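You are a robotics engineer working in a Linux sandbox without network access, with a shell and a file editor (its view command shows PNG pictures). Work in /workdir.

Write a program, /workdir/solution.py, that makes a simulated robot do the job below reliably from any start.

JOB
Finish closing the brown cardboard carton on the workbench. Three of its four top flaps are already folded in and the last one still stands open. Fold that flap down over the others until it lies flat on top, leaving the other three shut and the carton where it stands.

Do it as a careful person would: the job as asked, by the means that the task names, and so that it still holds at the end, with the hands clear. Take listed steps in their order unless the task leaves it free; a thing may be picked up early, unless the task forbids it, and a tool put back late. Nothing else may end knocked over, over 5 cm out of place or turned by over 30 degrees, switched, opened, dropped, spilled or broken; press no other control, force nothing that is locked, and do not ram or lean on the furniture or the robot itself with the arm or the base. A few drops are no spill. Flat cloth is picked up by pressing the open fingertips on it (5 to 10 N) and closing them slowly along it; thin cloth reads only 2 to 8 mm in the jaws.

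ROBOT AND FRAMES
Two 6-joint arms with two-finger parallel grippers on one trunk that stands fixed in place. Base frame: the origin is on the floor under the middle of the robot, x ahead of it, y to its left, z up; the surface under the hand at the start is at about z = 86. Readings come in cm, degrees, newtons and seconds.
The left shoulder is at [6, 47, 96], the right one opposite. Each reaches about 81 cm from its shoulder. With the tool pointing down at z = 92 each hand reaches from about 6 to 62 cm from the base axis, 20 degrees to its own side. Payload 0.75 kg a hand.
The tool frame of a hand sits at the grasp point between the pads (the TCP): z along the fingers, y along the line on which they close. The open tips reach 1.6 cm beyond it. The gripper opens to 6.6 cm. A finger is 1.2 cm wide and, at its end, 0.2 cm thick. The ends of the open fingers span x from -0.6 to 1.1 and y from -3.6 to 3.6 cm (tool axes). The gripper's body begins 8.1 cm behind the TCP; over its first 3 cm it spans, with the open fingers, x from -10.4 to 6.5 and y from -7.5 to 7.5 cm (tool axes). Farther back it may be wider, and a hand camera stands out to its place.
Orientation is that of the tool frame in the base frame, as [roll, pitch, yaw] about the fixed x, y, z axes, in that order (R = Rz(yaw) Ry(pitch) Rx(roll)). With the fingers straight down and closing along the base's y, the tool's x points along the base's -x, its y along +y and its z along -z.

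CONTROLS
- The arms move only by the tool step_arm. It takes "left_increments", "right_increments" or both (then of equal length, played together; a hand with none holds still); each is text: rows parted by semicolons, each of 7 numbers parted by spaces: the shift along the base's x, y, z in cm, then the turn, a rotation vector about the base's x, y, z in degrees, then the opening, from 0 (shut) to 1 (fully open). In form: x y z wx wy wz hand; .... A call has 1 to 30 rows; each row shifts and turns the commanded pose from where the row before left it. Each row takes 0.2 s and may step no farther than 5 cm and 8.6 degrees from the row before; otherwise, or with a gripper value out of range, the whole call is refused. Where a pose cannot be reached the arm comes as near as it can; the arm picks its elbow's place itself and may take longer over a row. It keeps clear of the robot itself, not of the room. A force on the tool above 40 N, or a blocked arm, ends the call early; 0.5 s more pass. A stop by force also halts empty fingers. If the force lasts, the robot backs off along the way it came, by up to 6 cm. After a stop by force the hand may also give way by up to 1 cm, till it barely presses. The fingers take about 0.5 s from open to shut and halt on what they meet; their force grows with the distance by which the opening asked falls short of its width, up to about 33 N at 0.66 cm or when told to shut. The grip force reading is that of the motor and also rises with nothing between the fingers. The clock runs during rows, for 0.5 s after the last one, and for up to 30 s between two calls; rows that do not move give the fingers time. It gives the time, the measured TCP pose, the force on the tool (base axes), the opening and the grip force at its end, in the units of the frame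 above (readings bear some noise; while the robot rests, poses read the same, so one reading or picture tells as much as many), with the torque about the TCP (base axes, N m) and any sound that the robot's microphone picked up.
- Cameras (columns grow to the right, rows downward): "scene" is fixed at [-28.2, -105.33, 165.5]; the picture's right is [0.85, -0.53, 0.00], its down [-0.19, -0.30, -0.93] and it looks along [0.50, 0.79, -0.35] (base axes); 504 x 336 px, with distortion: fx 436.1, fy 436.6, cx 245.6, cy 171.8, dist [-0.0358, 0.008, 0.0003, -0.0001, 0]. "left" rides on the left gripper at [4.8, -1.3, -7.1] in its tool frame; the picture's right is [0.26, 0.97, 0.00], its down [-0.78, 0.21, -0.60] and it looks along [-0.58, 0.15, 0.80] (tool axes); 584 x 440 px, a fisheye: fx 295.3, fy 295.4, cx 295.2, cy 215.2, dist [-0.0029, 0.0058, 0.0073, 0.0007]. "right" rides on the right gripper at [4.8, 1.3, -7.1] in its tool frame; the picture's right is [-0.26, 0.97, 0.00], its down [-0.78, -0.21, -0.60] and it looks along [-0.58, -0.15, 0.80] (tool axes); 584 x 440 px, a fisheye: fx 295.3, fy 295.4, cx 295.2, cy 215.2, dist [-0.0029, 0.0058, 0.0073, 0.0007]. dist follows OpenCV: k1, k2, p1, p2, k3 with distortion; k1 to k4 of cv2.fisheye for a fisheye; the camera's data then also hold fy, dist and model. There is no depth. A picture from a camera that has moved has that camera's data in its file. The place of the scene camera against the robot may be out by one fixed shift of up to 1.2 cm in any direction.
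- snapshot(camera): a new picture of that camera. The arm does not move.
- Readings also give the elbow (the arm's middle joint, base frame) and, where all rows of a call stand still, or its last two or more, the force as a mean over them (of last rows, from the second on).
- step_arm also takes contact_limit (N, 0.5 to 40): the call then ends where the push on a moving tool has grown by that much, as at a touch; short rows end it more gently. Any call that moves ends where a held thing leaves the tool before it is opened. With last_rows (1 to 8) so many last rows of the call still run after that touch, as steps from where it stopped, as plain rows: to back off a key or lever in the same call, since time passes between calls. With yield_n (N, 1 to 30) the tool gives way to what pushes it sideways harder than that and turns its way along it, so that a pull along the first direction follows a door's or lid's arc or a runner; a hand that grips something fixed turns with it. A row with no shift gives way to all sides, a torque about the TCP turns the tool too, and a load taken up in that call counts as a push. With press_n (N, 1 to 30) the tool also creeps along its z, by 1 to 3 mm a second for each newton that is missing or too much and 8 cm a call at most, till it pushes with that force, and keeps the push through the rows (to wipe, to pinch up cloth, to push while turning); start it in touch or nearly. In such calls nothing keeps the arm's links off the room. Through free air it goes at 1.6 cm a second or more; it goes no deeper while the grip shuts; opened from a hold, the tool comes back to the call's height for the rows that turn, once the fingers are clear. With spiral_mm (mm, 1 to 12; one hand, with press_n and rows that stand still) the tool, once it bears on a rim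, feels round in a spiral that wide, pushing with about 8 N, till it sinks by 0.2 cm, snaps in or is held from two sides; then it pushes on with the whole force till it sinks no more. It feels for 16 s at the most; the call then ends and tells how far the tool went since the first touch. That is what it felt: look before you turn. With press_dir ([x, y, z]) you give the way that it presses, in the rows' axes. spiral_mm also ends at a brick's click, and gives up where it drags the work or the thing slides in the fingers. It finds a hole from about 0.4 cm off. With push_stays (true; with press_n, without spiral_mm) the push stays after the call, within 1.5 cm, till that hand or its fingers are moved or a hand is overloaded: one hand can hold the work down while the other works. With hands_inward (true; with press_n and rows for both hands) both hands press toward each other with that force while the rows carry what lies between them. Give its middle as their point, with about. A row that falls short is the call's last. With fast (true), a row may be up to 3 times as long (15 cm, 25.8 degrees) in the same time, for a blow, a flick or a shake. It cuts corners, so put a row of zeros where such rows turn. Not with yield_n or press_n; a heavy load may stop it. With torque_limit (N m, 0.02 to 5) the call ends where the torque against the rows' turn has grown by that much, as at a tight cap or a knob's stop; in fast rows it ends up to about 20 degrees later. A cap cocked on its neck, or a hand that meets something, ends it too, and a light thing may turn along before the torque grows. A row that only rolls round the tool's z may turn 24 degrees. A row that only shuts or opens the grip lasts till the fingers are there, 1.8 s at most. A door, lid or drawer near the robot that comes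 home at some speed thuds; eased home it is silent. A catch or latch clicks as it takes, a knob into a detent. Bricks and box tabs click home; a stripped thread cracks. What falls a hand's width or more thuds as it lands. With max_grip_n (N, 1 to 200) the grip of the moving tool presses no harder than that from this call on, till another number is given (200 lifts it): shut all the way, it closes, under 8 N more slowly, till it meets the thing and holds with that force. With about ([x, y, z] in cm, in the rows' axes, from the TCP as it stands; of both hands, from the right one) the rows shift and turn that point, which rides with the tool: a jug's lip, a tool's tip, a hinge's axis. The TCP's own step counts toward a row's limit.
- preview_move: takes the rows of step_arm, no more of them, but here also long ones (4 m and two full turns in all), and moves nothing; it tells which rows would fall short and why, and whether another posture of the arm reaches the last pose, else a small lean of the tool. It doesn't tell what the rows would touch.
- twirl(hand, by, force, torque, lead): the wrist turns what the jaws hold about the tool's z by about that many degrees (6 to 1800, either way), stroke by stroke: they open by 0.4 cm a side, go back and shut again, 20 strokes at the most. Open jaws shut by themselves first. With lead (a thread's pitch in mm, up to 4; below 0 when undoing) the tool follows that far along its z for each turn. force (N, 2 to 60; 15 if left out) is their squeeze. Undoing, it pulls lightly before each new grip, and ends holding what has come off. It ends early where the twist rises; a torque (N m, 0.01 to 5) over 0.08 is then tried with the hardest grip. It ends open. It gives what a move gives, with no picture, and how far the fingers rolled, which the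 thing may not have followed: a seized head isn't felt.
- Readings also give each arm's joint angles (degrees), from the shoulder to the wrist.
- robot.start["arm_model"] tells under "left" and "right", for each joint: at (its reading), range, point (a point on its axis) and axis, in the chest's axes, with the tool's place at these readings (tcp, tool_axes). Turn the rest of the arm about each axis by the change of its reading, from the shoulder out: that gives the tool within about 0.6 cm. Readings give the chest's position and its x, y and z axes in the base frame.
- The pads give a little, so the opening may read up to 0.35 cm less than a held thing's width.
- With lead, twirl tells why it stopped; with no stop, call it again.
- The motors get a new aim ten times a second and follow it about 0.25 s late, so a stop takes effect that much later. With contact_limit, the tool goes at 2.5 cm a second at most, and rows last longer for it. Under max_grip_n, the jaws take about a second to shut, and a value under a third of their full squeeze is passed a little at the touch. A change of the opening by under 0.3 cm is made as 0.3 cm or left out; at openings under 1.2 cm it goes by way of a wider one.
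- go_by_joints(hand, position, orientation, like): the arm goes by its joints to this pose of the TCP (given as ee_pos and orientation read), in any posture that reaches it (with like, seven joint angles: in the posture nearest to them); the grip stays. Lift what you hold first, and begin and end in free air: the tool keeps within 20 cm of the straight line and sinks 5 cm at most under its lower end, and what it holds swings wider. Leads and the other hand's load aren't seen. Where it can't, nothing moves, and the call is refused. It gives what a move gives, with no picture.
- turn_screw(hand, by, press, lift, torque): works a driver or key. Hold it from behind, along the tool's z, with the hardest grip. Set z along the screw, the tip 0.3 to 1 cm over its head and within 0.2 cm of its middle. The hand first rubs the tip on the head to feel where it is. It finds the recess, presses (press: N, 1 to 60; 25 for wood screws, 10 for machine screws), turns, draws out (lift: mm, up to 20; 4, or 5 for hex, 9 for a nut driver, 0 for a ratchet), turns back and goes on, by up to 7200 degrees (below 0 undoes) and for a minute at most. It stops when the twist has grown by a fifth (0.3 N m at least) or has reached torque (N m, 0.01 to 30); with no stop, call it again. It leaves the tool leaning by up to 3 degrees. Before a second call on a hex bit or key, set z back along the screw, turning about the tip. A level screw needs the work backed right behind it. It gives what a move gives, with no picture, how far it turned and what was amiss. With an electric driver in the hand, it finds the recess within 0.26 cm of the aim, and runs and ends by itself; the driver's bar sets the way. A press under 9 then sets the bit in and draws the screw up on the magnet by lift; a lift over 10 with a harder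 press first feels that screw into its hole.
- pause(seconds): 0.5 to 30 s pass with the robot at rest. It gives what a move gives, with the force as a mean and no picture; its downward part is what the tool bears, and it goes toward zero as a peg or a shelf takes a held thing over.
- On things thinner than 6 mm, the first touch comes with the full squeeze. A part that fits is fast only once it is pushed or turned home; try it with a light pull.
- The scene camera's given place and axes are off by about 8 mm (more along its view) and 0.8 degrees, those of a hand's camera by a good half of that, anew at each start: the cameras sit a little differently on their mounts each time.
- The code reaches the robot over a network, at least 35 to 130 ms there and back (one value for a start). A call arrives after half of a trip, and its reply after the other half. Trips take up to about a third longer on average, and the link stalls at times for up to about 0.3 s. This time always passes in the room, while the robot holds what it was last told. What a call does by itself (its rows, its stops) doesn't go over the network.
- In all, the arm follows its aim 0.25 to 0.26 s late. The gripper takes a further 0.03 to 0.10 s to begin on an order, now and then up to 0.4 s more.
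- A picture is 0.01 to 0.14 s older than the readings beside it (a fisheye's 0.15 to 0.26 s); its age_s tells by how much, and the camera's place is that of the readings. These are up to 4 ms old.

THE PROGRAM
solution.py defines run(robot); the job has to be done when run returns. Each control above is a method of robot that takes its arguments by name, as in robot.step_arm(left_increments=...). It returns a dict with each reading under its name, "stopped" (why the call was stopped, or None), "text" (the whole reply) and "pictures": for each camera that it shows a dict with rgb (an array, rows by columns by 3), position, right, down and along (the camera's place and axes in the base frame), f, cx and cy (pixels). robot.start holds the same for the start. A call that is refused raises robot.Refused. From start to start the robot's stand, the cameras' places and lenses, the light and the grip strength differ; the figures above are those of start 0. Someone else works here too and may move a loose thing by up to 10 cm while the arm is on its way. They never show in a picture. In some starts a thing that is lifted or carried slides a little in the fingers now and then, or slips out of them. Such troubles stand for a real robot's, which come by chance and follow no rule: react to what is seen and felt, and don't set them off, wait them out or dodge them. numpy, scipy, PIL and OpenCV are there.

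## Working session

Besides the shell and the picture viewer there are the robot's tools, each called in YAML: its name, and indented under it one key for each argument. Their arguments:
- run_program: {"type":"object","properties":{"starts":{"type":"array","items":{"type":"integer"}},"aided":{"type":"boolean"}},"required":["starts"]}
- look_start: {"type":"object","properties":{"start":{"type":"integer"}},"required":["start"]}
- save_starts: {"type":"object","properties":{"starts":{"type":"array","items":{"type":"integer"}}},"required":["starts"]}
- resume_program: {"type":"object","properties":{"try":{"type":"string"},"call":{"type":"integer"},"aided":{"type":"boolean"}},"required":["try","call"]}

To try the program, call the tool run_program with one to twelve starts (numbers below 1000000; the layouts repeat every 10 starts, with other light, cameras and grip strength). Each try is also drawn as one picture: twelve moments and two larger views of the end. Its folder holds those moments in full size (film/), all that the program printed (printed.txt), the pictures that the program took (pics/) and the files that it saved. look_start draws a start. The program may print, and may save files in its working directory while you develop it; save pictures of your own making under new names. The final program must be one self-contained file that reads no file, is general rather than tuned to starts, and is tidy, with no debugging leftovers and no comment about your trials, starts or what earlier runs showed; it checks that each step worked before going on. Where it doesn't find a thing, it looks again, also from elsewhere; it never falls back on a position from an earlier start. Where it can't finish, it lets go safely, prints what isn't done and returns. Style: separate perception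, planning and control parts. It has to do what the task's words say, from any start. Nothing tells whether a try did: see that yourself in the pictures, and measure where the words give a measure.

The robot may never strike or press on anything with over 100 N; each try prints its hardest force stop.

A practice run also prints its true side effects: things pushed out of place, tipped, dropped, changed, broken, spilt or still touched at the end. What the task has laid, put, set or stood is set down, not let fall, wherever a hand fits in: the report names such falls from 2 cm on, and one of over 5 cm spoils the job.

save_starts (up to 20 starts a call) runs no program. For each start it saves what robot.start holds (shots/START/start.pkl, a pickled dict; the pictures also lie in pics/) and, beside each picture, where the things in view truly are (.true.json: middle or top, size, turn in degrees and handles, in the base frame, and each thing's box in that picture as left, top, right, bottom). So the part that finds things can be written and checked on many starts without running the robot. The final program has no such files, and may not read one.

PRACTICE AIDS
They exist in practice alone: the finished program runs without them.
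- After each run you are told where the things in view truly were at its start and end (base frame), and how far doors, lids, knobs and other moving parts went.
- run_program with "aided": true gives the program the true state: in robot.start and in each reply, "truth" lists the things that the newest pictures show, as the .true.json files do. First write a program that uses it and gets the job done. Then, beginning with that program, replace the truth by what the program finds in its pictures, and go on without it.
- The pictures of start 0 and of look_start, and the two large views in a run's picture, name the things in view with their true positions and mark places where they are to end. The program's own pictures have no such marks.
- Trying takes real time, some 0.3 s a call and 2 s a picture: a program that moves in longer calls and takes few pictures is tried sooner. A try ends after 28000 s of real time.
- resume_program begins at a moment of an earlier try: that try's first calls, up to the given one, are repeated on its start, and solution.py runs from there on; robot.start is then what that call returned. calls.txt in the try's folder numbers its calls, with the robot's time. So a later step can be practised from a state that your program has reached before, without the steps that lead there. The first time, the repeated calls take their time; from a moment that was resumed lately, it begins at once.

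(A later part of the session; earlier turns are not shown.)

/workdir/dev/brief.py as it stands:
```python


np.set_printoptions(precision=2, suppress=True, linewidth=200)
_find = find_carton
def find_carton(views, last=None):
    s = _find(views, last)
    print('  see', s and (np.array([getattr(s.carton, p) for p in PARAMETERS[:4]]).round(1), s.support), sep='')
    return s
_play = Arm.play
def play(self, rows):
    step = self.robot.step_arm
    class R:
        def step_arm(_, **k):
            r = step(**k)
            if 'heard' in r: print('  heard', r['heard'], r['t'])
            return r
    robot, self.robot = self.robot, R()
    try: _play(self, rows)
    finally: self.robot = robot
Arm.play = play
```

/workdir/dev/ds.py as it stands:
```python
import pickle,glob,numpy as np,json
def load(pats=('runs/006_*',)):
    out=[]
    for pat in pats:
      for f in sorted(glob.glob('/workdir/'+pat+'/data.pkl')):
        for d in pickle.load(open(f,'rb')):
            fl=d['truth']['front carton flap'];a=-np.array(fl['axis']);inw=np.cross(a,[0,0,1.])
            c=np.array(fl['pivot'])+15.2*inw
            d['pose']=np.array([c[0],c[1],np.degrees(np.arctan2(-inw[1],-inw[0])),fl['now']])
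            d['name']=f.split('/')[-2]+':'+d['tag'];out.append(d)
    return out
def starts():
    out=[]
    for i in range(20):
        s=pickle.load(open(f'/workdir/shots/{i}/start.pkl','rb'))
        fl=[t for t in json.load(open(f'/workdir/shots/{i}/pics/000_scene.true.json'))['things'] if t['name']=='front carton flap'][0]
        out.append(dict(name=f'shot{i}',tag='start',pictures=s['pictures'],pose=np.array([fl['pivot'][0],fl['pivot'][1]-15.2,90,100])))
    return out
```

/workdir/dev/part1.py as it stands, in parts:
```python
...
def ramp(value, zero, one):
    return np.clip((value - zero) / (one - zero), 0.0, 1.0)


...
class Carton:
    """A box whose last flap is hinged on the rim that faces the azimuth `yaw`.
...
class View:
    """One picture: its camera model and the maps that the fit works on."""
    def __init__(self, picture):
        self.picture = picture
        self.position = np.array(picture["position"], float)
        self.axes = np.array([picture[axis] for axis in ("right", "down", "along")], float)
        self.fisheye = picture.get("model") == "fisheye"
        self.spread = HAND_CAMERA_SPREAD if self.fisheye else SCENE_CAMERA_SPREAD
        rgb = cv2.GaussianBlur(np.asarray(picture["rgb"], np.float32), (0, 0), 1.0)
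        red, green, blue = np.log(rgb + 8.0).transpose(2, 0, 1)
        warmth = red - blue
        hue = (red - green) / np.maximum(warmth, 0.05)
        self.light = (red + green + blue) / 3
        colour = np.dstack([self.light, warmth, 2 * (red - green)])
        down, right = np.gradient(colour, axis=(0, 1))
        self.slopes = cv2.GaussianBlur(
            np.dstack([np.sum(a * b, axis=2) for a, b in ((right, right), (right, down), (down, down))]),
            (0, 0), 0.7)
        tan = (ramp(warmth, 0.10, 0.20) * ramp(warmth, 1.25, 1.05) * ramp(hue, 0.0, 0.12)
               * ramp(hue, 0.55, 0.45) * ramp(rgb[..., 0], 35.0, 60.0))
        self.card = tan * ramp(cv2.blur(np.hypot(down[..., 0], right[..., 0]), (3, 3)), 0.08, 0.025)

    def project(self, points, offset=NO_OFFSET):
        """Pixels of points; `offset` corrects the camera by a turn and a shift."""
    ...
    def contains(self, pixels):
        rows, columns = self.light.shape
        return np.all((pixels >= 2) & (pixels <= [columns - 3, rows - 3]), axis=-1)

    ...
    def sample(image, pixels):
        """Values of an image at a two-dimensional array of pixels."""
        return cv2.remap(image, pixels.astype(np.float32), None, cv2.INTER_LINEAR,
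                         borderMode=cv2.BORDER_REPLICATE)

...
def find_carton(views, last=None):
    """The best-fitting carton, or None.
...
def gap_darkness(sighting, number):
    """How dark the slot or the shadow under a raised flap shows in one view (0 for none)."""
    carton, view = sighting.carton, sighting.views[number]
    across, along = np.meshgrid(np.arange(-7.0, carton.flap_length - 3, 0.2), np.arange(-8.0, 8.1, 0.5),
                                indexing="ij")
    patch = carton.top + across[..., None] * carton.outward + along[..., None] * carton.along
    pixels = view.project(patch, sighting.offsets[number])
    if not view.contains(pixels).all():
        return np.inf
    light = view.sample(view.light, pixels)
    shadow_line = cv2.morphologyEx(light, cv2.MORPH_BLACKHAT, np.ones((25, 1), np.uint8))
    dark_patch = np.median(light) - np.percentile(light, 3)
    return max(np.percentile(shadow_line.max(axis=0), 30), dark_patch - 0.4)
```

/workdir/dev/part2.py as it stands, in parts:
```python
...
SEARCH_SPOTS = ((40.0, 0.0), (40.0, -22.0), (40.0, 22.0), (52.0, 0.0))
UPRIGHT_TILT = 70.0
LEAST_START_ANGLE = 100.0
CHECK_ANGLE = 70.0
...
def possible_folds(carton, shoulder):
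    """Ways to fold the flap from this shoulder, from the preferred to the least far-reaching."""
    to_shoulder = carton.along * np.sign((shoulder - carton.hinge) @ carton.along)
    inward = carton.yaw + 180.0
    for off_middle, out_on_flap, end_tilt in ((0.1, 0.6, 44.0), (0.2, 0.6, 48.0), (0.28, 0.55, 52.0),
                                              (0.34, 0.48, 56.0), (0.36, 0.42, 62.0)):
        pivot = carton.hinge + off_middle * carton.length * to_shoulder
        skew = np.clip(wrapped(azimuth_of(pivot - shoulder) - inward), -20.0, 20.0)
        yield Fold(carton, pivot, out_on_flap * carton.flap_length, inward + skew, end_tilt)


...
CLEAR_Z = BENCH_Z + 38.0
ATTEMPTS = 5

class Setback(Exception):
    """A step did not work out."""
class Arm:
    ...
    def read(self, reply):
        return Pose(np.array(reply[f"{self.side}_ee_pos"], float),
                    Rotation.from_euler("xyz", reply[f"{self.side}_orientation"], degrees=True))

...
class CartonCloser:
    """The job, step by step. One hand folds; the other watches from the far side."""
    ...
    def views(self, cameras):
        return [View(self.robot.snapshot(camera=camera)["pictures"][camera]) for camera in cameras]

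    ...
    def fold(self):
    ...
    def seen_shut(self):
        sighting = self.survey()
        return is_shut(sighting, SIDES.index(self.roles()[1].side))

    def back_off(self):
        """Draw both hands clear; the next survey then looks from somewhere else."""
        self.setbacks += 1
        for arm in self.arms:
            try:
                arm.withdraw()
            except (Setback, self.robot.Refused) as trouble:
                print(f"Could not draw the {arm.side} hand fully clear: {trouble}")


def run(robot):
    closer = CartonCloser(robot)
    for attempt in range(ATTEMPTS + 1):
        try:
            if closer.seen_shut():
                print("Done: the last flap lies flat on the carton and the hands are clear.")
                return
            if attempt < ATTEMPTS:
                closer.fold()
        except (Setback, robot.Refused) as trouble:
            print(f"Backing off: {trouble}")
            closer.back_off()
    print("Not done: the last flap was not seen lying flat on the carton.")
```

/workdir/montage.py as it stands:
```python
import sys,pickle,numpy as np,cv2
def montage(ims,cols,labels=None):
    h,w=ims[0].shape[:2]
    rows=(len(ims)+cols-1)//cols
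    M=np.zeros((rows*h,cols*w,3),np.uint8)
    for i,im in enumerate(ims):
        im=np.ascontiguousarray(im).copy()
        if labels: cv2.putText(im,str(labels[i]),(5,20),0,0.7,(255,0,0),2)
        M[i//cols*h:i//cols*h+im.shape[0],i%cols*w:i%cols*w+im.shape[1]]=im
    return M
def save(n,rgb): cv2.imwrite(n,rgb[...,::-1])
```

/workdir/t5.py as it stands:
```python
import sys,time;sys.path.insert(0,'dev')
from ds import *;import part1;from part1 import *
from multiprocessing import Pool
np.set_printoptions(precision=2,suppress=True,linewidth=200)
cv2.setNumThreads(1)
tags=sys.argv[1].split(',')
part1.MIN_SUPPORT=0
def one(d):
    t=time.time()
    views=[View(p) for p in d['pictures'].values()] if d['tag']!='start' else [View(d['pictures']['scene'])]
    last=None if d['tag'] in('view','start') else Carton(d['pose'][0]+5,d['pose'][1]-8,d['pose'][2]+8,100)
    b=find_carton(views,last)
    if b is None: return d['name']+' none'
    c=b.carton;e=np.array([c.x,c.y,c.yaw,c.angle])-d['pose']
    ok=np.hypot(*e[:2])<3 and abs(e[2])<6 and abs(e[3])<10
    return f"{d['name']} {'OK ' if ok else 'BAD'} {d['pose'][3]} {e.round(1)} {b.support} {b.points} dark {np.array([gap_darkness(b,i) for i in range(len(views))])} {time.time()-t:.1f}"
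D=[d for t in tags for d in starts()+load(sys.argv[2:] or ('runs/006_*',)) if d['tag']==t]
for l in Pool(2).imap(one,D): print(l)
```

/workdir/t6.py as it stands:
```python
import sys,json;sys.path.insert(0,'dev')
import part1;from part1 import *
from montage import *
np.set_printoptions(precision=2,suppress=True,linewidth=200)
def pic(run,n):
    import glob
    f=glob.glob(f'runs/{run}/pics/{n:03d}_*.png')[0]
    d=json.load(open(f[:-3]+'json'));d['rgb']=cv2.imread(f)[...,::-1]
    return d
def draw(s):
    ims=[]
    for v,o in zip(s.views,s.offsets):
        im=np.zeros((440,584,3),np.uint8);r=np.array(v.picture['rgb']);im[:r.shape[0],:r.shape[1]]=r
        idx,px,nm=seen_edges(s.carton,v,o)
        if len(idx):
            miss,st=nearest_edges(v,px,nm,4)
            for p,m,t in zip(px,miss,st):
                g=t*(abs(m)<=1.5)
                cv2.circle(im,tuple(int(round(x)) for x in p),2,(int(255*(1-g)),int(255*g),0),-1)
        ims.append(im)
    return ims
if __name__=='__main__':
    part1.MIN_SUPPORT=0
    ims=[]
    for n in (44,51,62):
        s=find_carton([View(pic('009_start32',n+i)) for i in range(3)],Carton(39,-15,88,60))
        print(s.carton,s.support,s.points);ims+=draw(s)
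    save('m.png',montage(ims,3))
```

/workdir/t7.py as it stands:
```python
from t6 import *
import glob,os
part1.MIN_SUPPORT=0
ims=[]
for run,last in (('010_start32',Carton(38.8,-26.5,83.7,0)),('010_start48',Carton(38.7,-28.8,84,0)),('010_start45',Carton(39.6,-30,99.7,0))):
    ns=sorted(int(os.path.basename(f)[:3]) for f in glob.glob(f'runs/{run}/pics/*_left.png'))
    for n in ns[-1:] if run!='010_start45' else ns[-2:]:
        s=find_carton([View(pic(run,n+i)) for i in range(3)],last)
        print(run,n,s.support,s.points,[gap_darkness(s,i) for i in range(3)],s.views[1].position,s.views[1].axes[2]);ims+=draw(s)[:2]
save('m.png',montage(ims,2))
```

View /workdir/m.png

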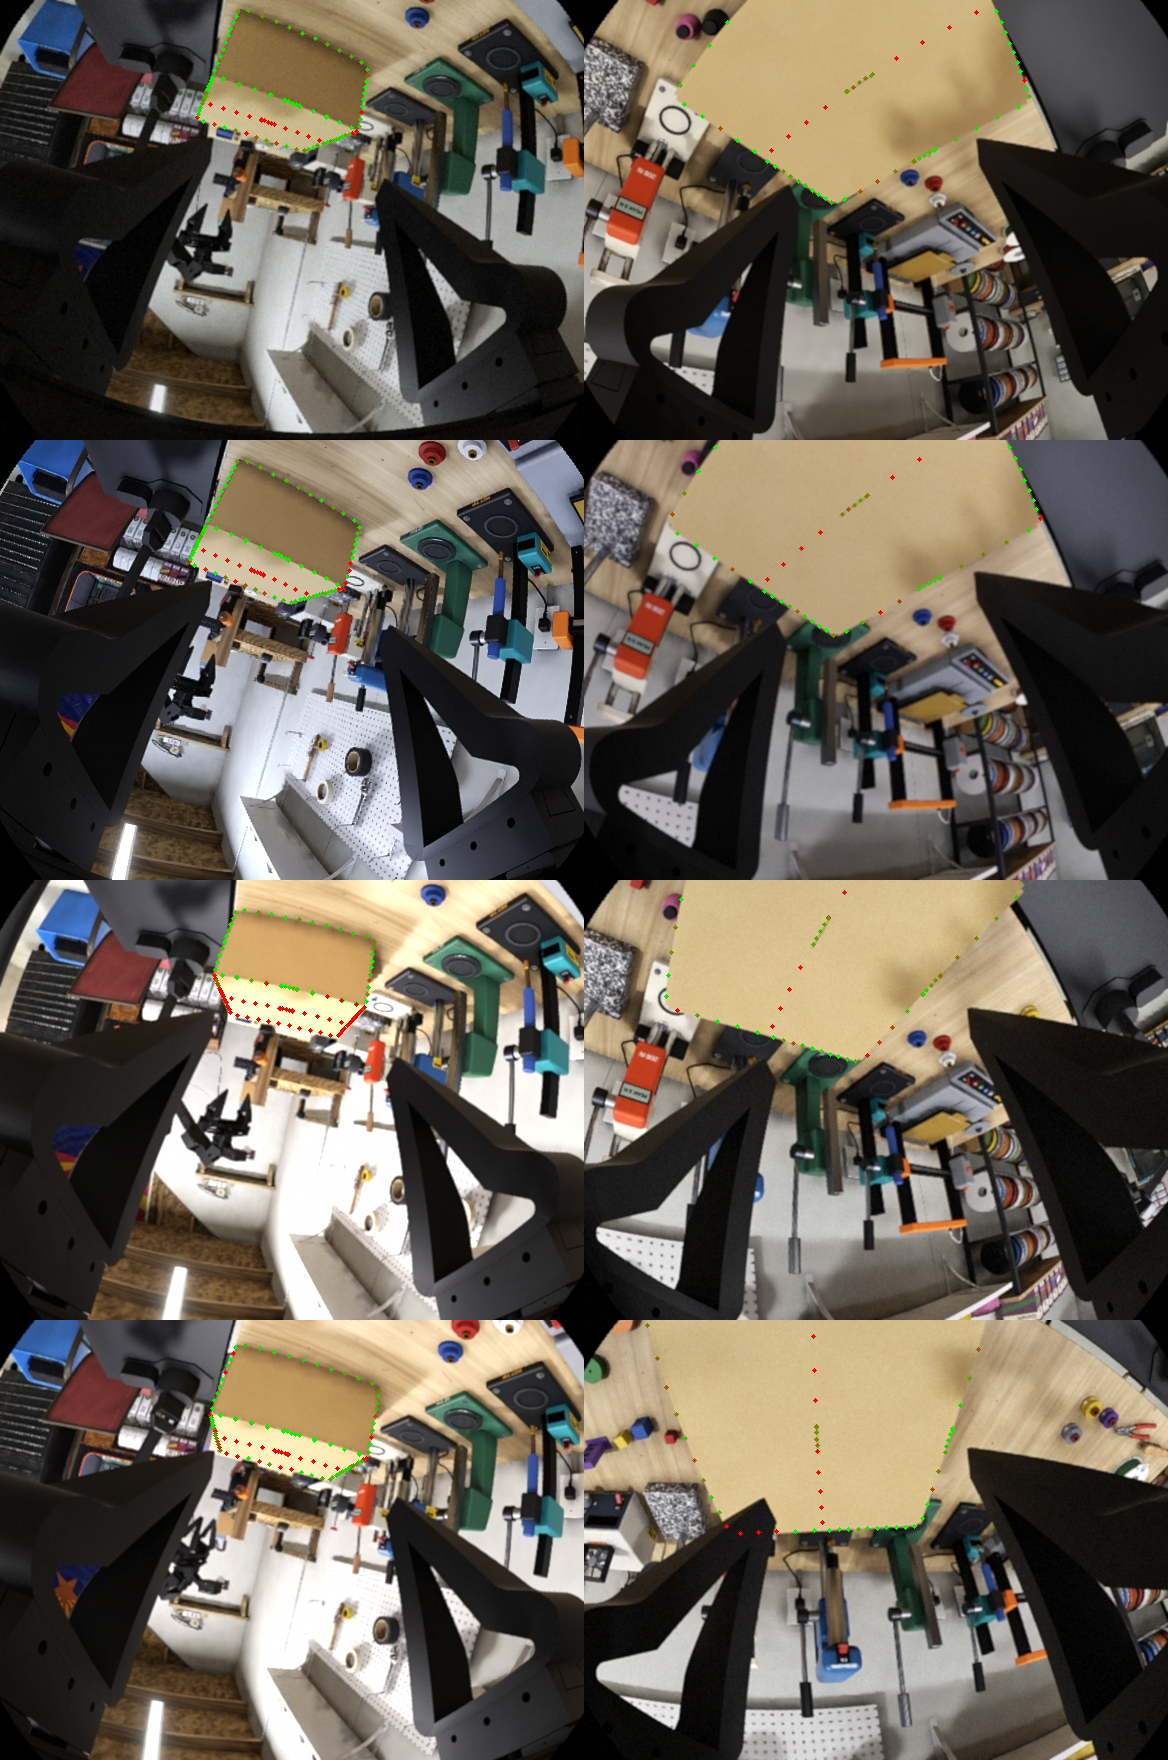

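```bash
cd /workdir && python - <<'E'
p=open('dev/part1.py').read()
old='''        tan = (ramp(warmth, 0.10, 0.20) * ramp(warmth, 1.25, 1.05) * ramp(hue, 0.0, 0.12)
               * ramp(hue, 0.55, 0.45) * ramp(rgb[..., 0], 35.0, 60.0))
'''
new='''        glare = ramp(rgb[..., 0], 235.0, 248.0)
        tan = (ramp(warmth, 0.10, 0.20) * ramp(warmth, 1.25, 1.05) * ramp(rgb[..., 0], 35.0, 60.0)
               * np.maximum(ramp(hue, 0.0, 0.12), glare) * ramp(hue, 0.55, 0.45))
'''
assert old in p; p=p.replace(old,new)
old='''    if not view.contains(pixels).all():
        return np.inf
    light = view.sample(view.light, pixels)
'''
new='''    in_picture = view.contains(pixels).all(axis=0)
    if in_picture.mean() < 0.45:
        return np.inf
    light = view.sample(view.light, pixels[:, in_picture])
'''
assert old in p; p=p.replace(old,new)
open('dev/part1.py','w').write(p)
q=open('dev/part2.py').read()
old='''    for off_middle, out_on_flap, end_tilt in ((0.1, 0.6, 44.0), (0.2, 0.6, 48.0), (0.28, 0.55, 52.0),
                                              (0.34, 0.48, 56.0), (0.36, 0.42, 62.0)):
'''
new='''    for off_middle, out_on_flap, end_tilt in CONTACTS:
'''
assert old in q; q=q.replace(old,new)
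q=q.replace('''UPRIGHT_TILT = 70.0
''','''# Where the fingertips meet the flap: along it and out on it, as shares, and their last tilt.
CONTACTS = ((0.1, 0.6, 44.0), (0.2, 0.6, 48.0), (0.28, 0.55, 52.0),
            (0.34, 0.48, 56.0), (0.36, 0.42, 62.0), (0.38, 0.42, 70.0))
UPRIGHT_TILT = 70.0
''')
old=q[q.index("def run(robot)"):]
new='''def run(robot):
    closer = CartonCloser(robot)
    for _ in range(ATTEMPTS):
        try:
            closer.close()
        except (Setback, robot.Refused) as trouble:
            print(f"Backing off: {trouble}")
            closer.back_off()
        else:
            print("Done: the last flap lies flat on the carton and the hands are clear.")
            return
    print("Not done: the last flap was not seen lying flat on the carton.")
'''
q=q.replace(old,new)
q=q.replace('''    def back_off(self):''','''    def close(self):
        if not self.seen_shut():
            self.fold()
            if not self.seen_shut():
                raise Setback("the flap is not seen lying flat")

    def back_off(self):''')
q=q.replace("ATTEMPTS = 5","ATTEMPTS = 6")
open('dev/part2.py','w').write(q)
E
python t7.py; python t5.py view,pre,mid,ajar,end 2>&1 | cut -c1-130
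```

```text
010_start32 212 [0.65 0.66 0.5 ] [110  59 139] [np.float32(0.014065552), np.float32(0.017722607), np.float32(1.7697939)] [ 27.9  -39.62 133.86] [ 0.51  0.66 -0.56]
010_start48 196 [0.67 0.64 0.59] [110  55  85] [np.float32(0.034804635), np.float32(0.02005949), np.float32(0.021982864)] [ 27.64 -39.06 133.77] [ 0.56  0.61 -0.56]
010_start45 58 [0.64 0.58 0.66] [105  47  48] [np.float32(0.027407264), np.float32(0.083583355), inf] [ 27.84 -39.04 133.59] [ 0.56  0.6  -0.57]
010_start45 71 [0.61 0.55 0.63] [110  53  48] [np.float32(0.0030221941), np.float32(0.020791244), inf] [ 19.71 -33.16 130.78] [ 0.78  0.25 -0.57]
006_start0:view OK  100.0 [ 0.2  0.2 -0.  -4. ] [0.46 0.66 0.71] [175 116  80] dark [1.94 2.05 0.01] 3.1
006_start1:view OK  100.0 [ 0.6 -0.1 -0.3 -2.3] [0.74 0.67 0.63] [151 117  85] dark [1.9  2.22 0.03] 3.0
006_start10:view OK  100.0 [ 0.7 -0.5 -0.5  0.6] [0.61 0.68 0.59] [171 114  80] dark [1.65 2.09 0.02] 2.9
006_start11:view OK  100.0 [-0.5  0.2 -0.4 -2. ] [0.65 0.69 0.69] [135 120  85] dark [0.64 2.21 0.02] 3.0
006_start12:view OK  100.0 [ 0.4 -0.3 -0.1 -0.6] [0.52 0.63 0.62] [142 106  85] dark [1.8  2.14 0.02] 2.9
006_start15:view OK  100.0 [ 0.3 -0.3  0.5  0.5] [0.55 0.58 0.63] [141 102  85] dark [2.5  2.24 0.02] 2.9
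006_start2:view OK  100.0 [-0.3 -0.6 -0.8 -2. ] [0.69 0.64 0.71] [106 106  85] dark [2.43 2.25 0.02] 2.9
006_start3:view OK  100.0 [ 0.3 -0.5 -1.2 -1.9] [0.77 0.65 0.68] [108 113  83] dark [2.39 1.97 0.02] 3.0
006_start5:view OK  100.0 [-0.2 -0.1 -0.1 -0.8] [0.71 0.64 0.58] [109 102  85] dark [2.22 2.16 0.03] 3.1
006_start6:view OK  100.0 [ 0.3 -0.  -0.8 -0.5] [0.77 0.68 0.7 ] [115 116  77] dark [2.34 2.05 0.01] 3.0
006_start7:view OK  100.0 [-0.4 -0.1 -0.2 -2.9] [0.75 0.63 0.72] [109 117  85] dark [2.28 2.26 0.02] 3.0
006_start8:view OK  100.0 [-0.7 -0.3 -1.2  1.9] [0.83 0.62 0.55] [109 106  85] dark [2.43 2.21 0.02] 3.0
006_start0:pre OK  100.0 [-0.4  0.   0.4 -0.8] [0.47 0.66 0.57] [175 116  60] dark [2.   2.09 0.02] 3.2
006_start1:pre OK  100.0 [ 0.7 -0.4  0.   4.4] [0.75 0.69 0.54] [150 116  65] dark [1.95 2.19 0.17] 3.1
006_start10:pre OK  100.0 [ 0.3 -0.4 -0.3  1.1] [0.63 0.68 0.57] [171 114  61] dark [1.66 2.08 0.01] 3.2
006_start11:pre OK  100.0 [-0.1 -0.2 -0.5  2.1] [0.64 0.69 0.58] [135 120  65] dark [0.64 2.25 0.31] 3.2
006_start12:pre OK  100.0 [ 0.4 -0.4  0.2  0.9] [0.52 0.63 0.54] [142 106  62] dark [1.8  2.13 0.05] 3.1
006_start15:pre OK  100.0 [ 0.3 -0.2  0.8  2.1] [0.54 0.56 0.59] [141 102  64] dark [2.48 2.22 0.05] 3.1
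006_start2:pre OK  100.0 [-0.2 -0.5 -0.6  2.3] [0.72 0.67 0.58] [106 106  63] dark [2.48 2.27 0.35] 3.1
006_start3:pre OK  100.0 [ 0.2 -0.4 -0.9  2.6] [0.81 0.68 0.56] [108 112  63] dark [2.36 2.08 0.04] 3.2
006_start5:pre OK  100.0 [-0.  -0.1  0.1  2.6] [0.71 0.66 0.55] [108 102  64] dark [2.22 2.26 0.33] 3.1
006_start6:pre OK  100.0 [-0.4 -0.2 -0.4  0.7] [0.77 0.67 0.59] [115 116  54] dark [2.33 1.89 0.01] 3.2
006_start7:pre OK  100.0 [-0.2 -0.1  0.1  4.5] [0.75 0.66 0.57] [109 116  64] dark [2.28 2.26 0.14] 3.1
006_start8:pre OK  100.0 [-0.5  0.1 -1.1  0.9] [0.81 0.65 0.56] [109 106  64] dark [2.43 2.2  0.01] 3.2
006_start0:mid OK  82.3 [-0.2  0.1  0.3  1.1] [0.46 0.68] [175 116] dark [1.91 2.  ] 2.2
006_start1:mid OK  25.3 [-2.2 -0.4  1.  -0.9] [0.6  0.59] [110 105] dark [2.16 2.24] 2.2
006_start10:mid OK  65.8 [-0.2 -0.1  0.4 -0.7] [0.57 0.66] [171 114] dark [1.47 1.87] 2.2
006_start11:mid OK  74.0 [-1.3  1.1  0.9  0.1] [0.63 0.69] [135 120] dark [0.47 2.21] 2.2
006_start12:mid BAD 43.4 [  0.4  -0.2   0.5 -43.4] [0.34 0.55] [116  81] dark [1.59 1.88] 2.0
006_start15:mid OK  38.4 [-0.4 -0.4  0.4  0.5] [0.43 0.51] [129  79] dark [2.33 2.08] 2.2
006_start2:mid OK  69.2 [-0.3 -0.5 -0.3 -0.2] [0.67 0.65] [106 106] dark [2.29 2.13] 2.1
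006_start3:mid OK  66.7 [ 0.4 -0.8 -1.  -0.4] [0.76 0.66] [108 112] dark [2.21 1.94] 2.1
006_start5:mid OK  63.1 [-0.7  0.4  0.4 -0.5] [0.67 0.64] [109 102] dark [2.   2.06] 2.1
006_start6:mid BAD 45.5 [ -0.6   0.    0.8 -15.5] [0.75 0.62] [69 81] dark [2.14 1.89] 2.2
006_start7:mid BAD 42.6 [ -0.5  -0.3   0.7 -12.6] [0.64 0.63] [69 82] dark [2.11 2.13] 2.0
006_start8:mid OK  53.7 [-0.3 -0.6 -1.1 -1.3] [0.68 0.59] [107 106] dark [2.19 2.13] 2.1
006_start0:ajar OK  1.2 [0.  0.2 0.5 0.4] [0.49 0.81 0.73] [150  91 100] dark [1.3  0.27 0.01] 3.3
006_start1:ajar OK  7.3 [ 0.  -0.5  0.6  0.1] [0.66 0.75 0.62] [128  95 101] dark [1.65 1.03 0.01] 3.3
006_start10:ajar OK  -0.0 [ 0.2 -0.3 -0.2  0. ] [0.58 0.68 0.7 ] [146  89 105] dark [1.8  0.02 0.01] 3.3
006_start11:ajar OK  7.5 [-0.7 -0.   0.6 -0.2] [0.6  0.76 0.65] [116  99 101] dark [1.48 1.1  0.01] 3.4
006_start12:ajar OK  6.2 [ 0.6 -0.1  0.1  0.1] [0.44 0.77 0.7 ] [121  85 103] dark [0.93 1.05 0.01] 3.2
006_start15:ajar OK  -0.0 [-0.4 -0.4  1.   0. ] [0.41 0.62 0.61] [116  77 110] dark [0.01 0.02 0.01] 3.2
006_start2:ajar OK  5.3 [-0.6 -0.3 -0.2 -0.1] [0.73 0.77 0.69] [ 85  85 103] dark [0.96 0.8  0.01] 3.3
006_start3:ajar OK  8.9 [-0.  -0.4 -0.6 -0.2] [0.73 0.8  0.72] [88 91 99] dark [1.71 1.55 0.01] 3.3
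006_start5:ajar OK  -0.0 [-0.6 -0.5  0.8  0. ] [0.69 0.67 0.67] [ 84  77 110] dark [0.02 0.01 0.01] 3.3
006_start6:ajar OK  1.0 [-0.3 -0.2  0.3  0.5] [0.82 0.81 0.73] [90 89 99] dark [0.18 0.14 0.01] 3.4
006_start7:ajar OK  -0.0 [-0.5  0.   0.6  0.2] [0.68 0.64 0.64] [ 83  91 110] dark [0.01 0.02 0.01] 3.3
006_start8:ajar OK  -0.0 [-0.9 -0.1 -1.5  0.4] [0.69 0.65 0.67] [ 84  81 110] dark [0.02 0.01 0.01] 3.3
006_start0:end OK  -0.0 [0.  0.1 0.5 0.2] [0.43 0.68 0.69] [150  91 105] dark [1.32 0.02 0.01] 3.3
006_start1:end OK  -0.0 [-0.6  0.2  1.   0. ] [0.72 0.66 0.57] [112  91 110] dark [0.01 0.01 0.02] 3.2
006_start10:end OK  -0.0 [ 0.3 -0.3 -0.3  0. ] [0.58 0.67 0.7 ] [146  89 105] dark [1.81 0.02 0.01] 3.3
006_start11:end OK  -0.0 [-0.7  0.2  0.5  0. ] [0.61 0.68 0.63] [110  95 110] dark [0.01 0.01 0.01] 3.4
006_start12:end OK  -0.0 [ 0.2 -0.2 -0.1  0. ] [0.45 0.69 0.67] [116  81 110] dark [0.94 0.02 0.01] 3.2
006_start15:end OK  -0.0 [-0.5 -0.4  1.4  0. ] [0.42 0.6  0.63] [116  77 110] dark [0.01 0.02 0.01] 3.3
006_start2:end OK  -0.0 [-0.3 -0.5 -0.2  0.6] [0.64 0.65 0.65] [ 81  81 110] dark [0.01 0.02 0.01] 3.2
006_start3:end OK  -0.0 [ 0.1 -0.4 -0.6  0.5] [0.7  0.69 0.66] [ 83  87 108] dark [0.02 0.02 0.01] 3.3
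006_start5:end OK  -0.0 [-0.3 -0.3  0.8  0. ] [0.7  0.68 0.65] [ 84  77 110] dark [0.02 0.01 0.01] 3.1
006_start6:end OK  -0.0 [-0.3 -0.2  0.4  0.4] [0.71 0.68 0.67] [ 90  89 104] dark [0.02 0.01 0.01] 3.2
006_start7:end OK  -0.0 [-0.5  0.1  0.5  0.1] [0.68 0.64 0.63] [ 84  91 110] dark [0.01 0.01 0.01] 3.2
006_start8:end OK  -0.0 [-0.9 -0.1 -1.5  0.4] [0.7  0.65 0.67] [ 84  81 110] dark [0.02 0.01 0.01] 3.1
```

```bash
cd /workdir && cat > t8.py <<'E'
from t6 import *
s=find_carton([View(pic('010_start45',58+i)) for i in range(3)],Carton(39.6,-30,99.7,0))
carton,view=s.carton,s.views[1]
across, along = np.meshgrid(np.arange(-7.0, carton.flap_length - 3, 0.2), np.arange(-8.0, 8.1, 0.5), indexing="ij")
patch = carton.top + across[..., None] * carton.outward + along[..., None] * carton.along
pixels = view.project(patch, s.offsets[1]); m=view.contains(pixels).all(axis=0)
light = view.sample(view.light, pixels[:,m])
sl = cv2.morphologyEx(light, cv2.MORPH_BLACKHAT, np.ones((25, 1), np.uint8))
print(carton,m.mean(),sl.max(axis=0),sl.argmax(axis=0))
save('m.png',cv2.resize(view.picture['rgb'][:220,100:500].copy(),None,fx=3,fy=3))
E
python t8.py
```

```text
Carton(x=np.float64(39.635596053414076), y=np.float64(-31.347478130522834), yaw=np.float64(99.39648692628558), angle=np.float64(1.1740331419229229), length=np.float64(34.25691981478737), width=np.float64(30.190511927183085), height=np.float64(18.453983361122877)) 0.6666666666666666 [0.08 0.1  0.09 0.09 0.11 0.12 0.12 0.13 0.13 0.13 0.14 0.15 0.17 0.18 0.13 0.09 0.06 0.03 0.03 0.02 0.02 0.02] [94 95 35 95 35 36 35 95 95 95 95 95 95 95 95 95 95 95 95 32 28 33]
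```

View /workdir/m.png

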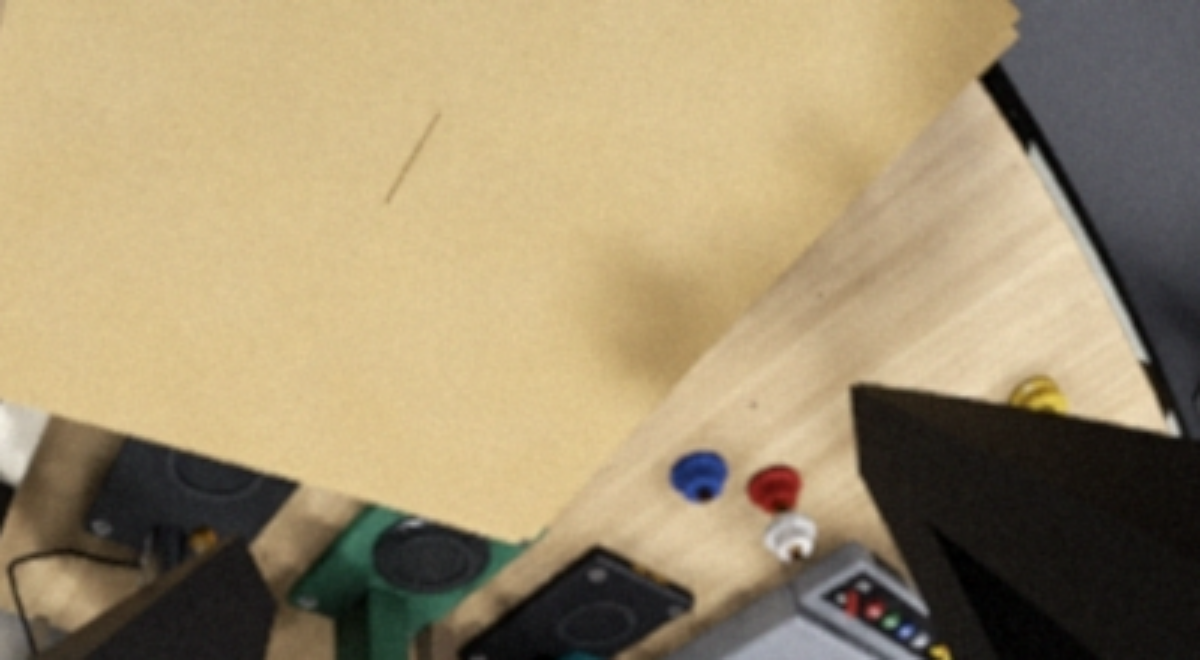

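```bash
cd /workdir && python - <<'E'
p=open('dev/part1.py').read()
old="cv2.morphologyEx(light, cv2.MORPH_BLACKHAT, np.ones((25, 1), np.uint8))\n"
assert old in p
p=p.replace(old,"cv2.morphologyEx(light, cv2.MORPH_BLACKHAT, np.ones((25, 1), np.uint8))[12:-12]\n")
open('dev/part1.py','w').write(p)
E
python t7.py; python t5.py ajar 2>&1 | cut -c1-130
(cat dev/part1.py dev/part2.py dev/brief.py; echo "CONTACTS=CONTACTS[-1:]") > solution.py; python -c "import solution"
```

```text
010_start32 212 [0.65 0.66 0.5 ] [110  59 139] [np.float32(0.00494833), np.float32(0.012889957), np.float32(1.7697939)] [ 27.9  -39.62 133.86] [ 0.51  0.66 -0.56]
010_start48 196 [0.67 0.64 0.59] [110  55  85] [np.float32(0.0018771172), np.float32(0.01680379), np.float32(0.0066963197)] [ 27.64 -39.06 133.77] [ 0.56  0.61 -0.56]
010_start45 58 [0.64 0.58 0.66] [105  47  48] [np.float32(0.0005961418), np.float32(0.018409062), inf] [ 27.84 -39.04 133.59] [ 0.56  0.6  -0.57]
010_start45 71 [0.61 0.55 0.63] [110  53  48] [np.float32(0.0011916162), np.float32(0.019022847), inf] [ 19.71 -33.16 130.78] [ 0.78  0.25 -0.57]
006_start0:ajar OK  1.2 [0.  0.2 0.5 0.4] [0.49 0.81 0.73] [150  91 100] dark [1.3  0.27 0.01] 3.2
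006_start1:ajar OK  7.3 [ 0.  -0.5  0.6  0.1] [0.66 0.75 0.62] [128  95 101] dark [1.65 1.03 0.01] 3.3
006_start10:ajar OK  -0.0 [ 0.2 -0.3 -0.2  0. ] [0.58 0.68 0.7 ] [146  89 105] dark [1.8  0.01 0.01] 3.4
006_start11:ajar OK  7.5 [-0.7 -0.   0.6 -0.2] [0.6  0.76 0.65] [116  99 101] dark [1.48 1.1  0.  ] 3.5
006_start12:ajar OK  6.2 [ 0.6 -0.1  0.1  0.1] [0.44 0.77 0.7 ] [121  85 103] dark [0.93 1.05 0.01] 3.6
006_start15:ajar OK  -0.0 [-0.4 -0.4  1.   0. ] [0.41 0.62 0.61] [116  77 110] dark [0.01 0.02 0.01] 3.6
006_start2:ajar OK  5.3 [-0.6 -0.3 -0.2 -0.1] [0.73 0.77 0.69] [ 85  85 103] dark [0.96 0.8  0.01] 3.4
006_start3:ajar OK  8.9 [-0.  -0.4 -0.6 -0.2] [0.73 0.8  0.72] [88 91 99] dark [1.71 1.55 0.01] 3.3
006_start5:ajar OK  -0.0 [-0.6 -0.5  0.8  0. ] [0.69 0.67 0.67] [ 84  77 110] dark [0.02 0.01 0.01] 3.4
006_start6:ajar OK  1.0 [-0.3 -0.2  0.3  0.5] [0.82 0.81 0.73] [90 89 99] dark [0.18 0.14 0.  ] 3.2
006_start7:ajar OK  -0.0 [-0.5  0.   0.6  0.2] [0.68 0.64 0.64] [ 83  91 110] dark [0.01 0.01 0.  ] 3.1
006_start8:ajar OK  -0.0 [-0.9 -0.1 -1.5  0.4] [0.69 0.65 0.67] [ 84  81 110] dark [0.02 0.01 0.01] 3.3
```

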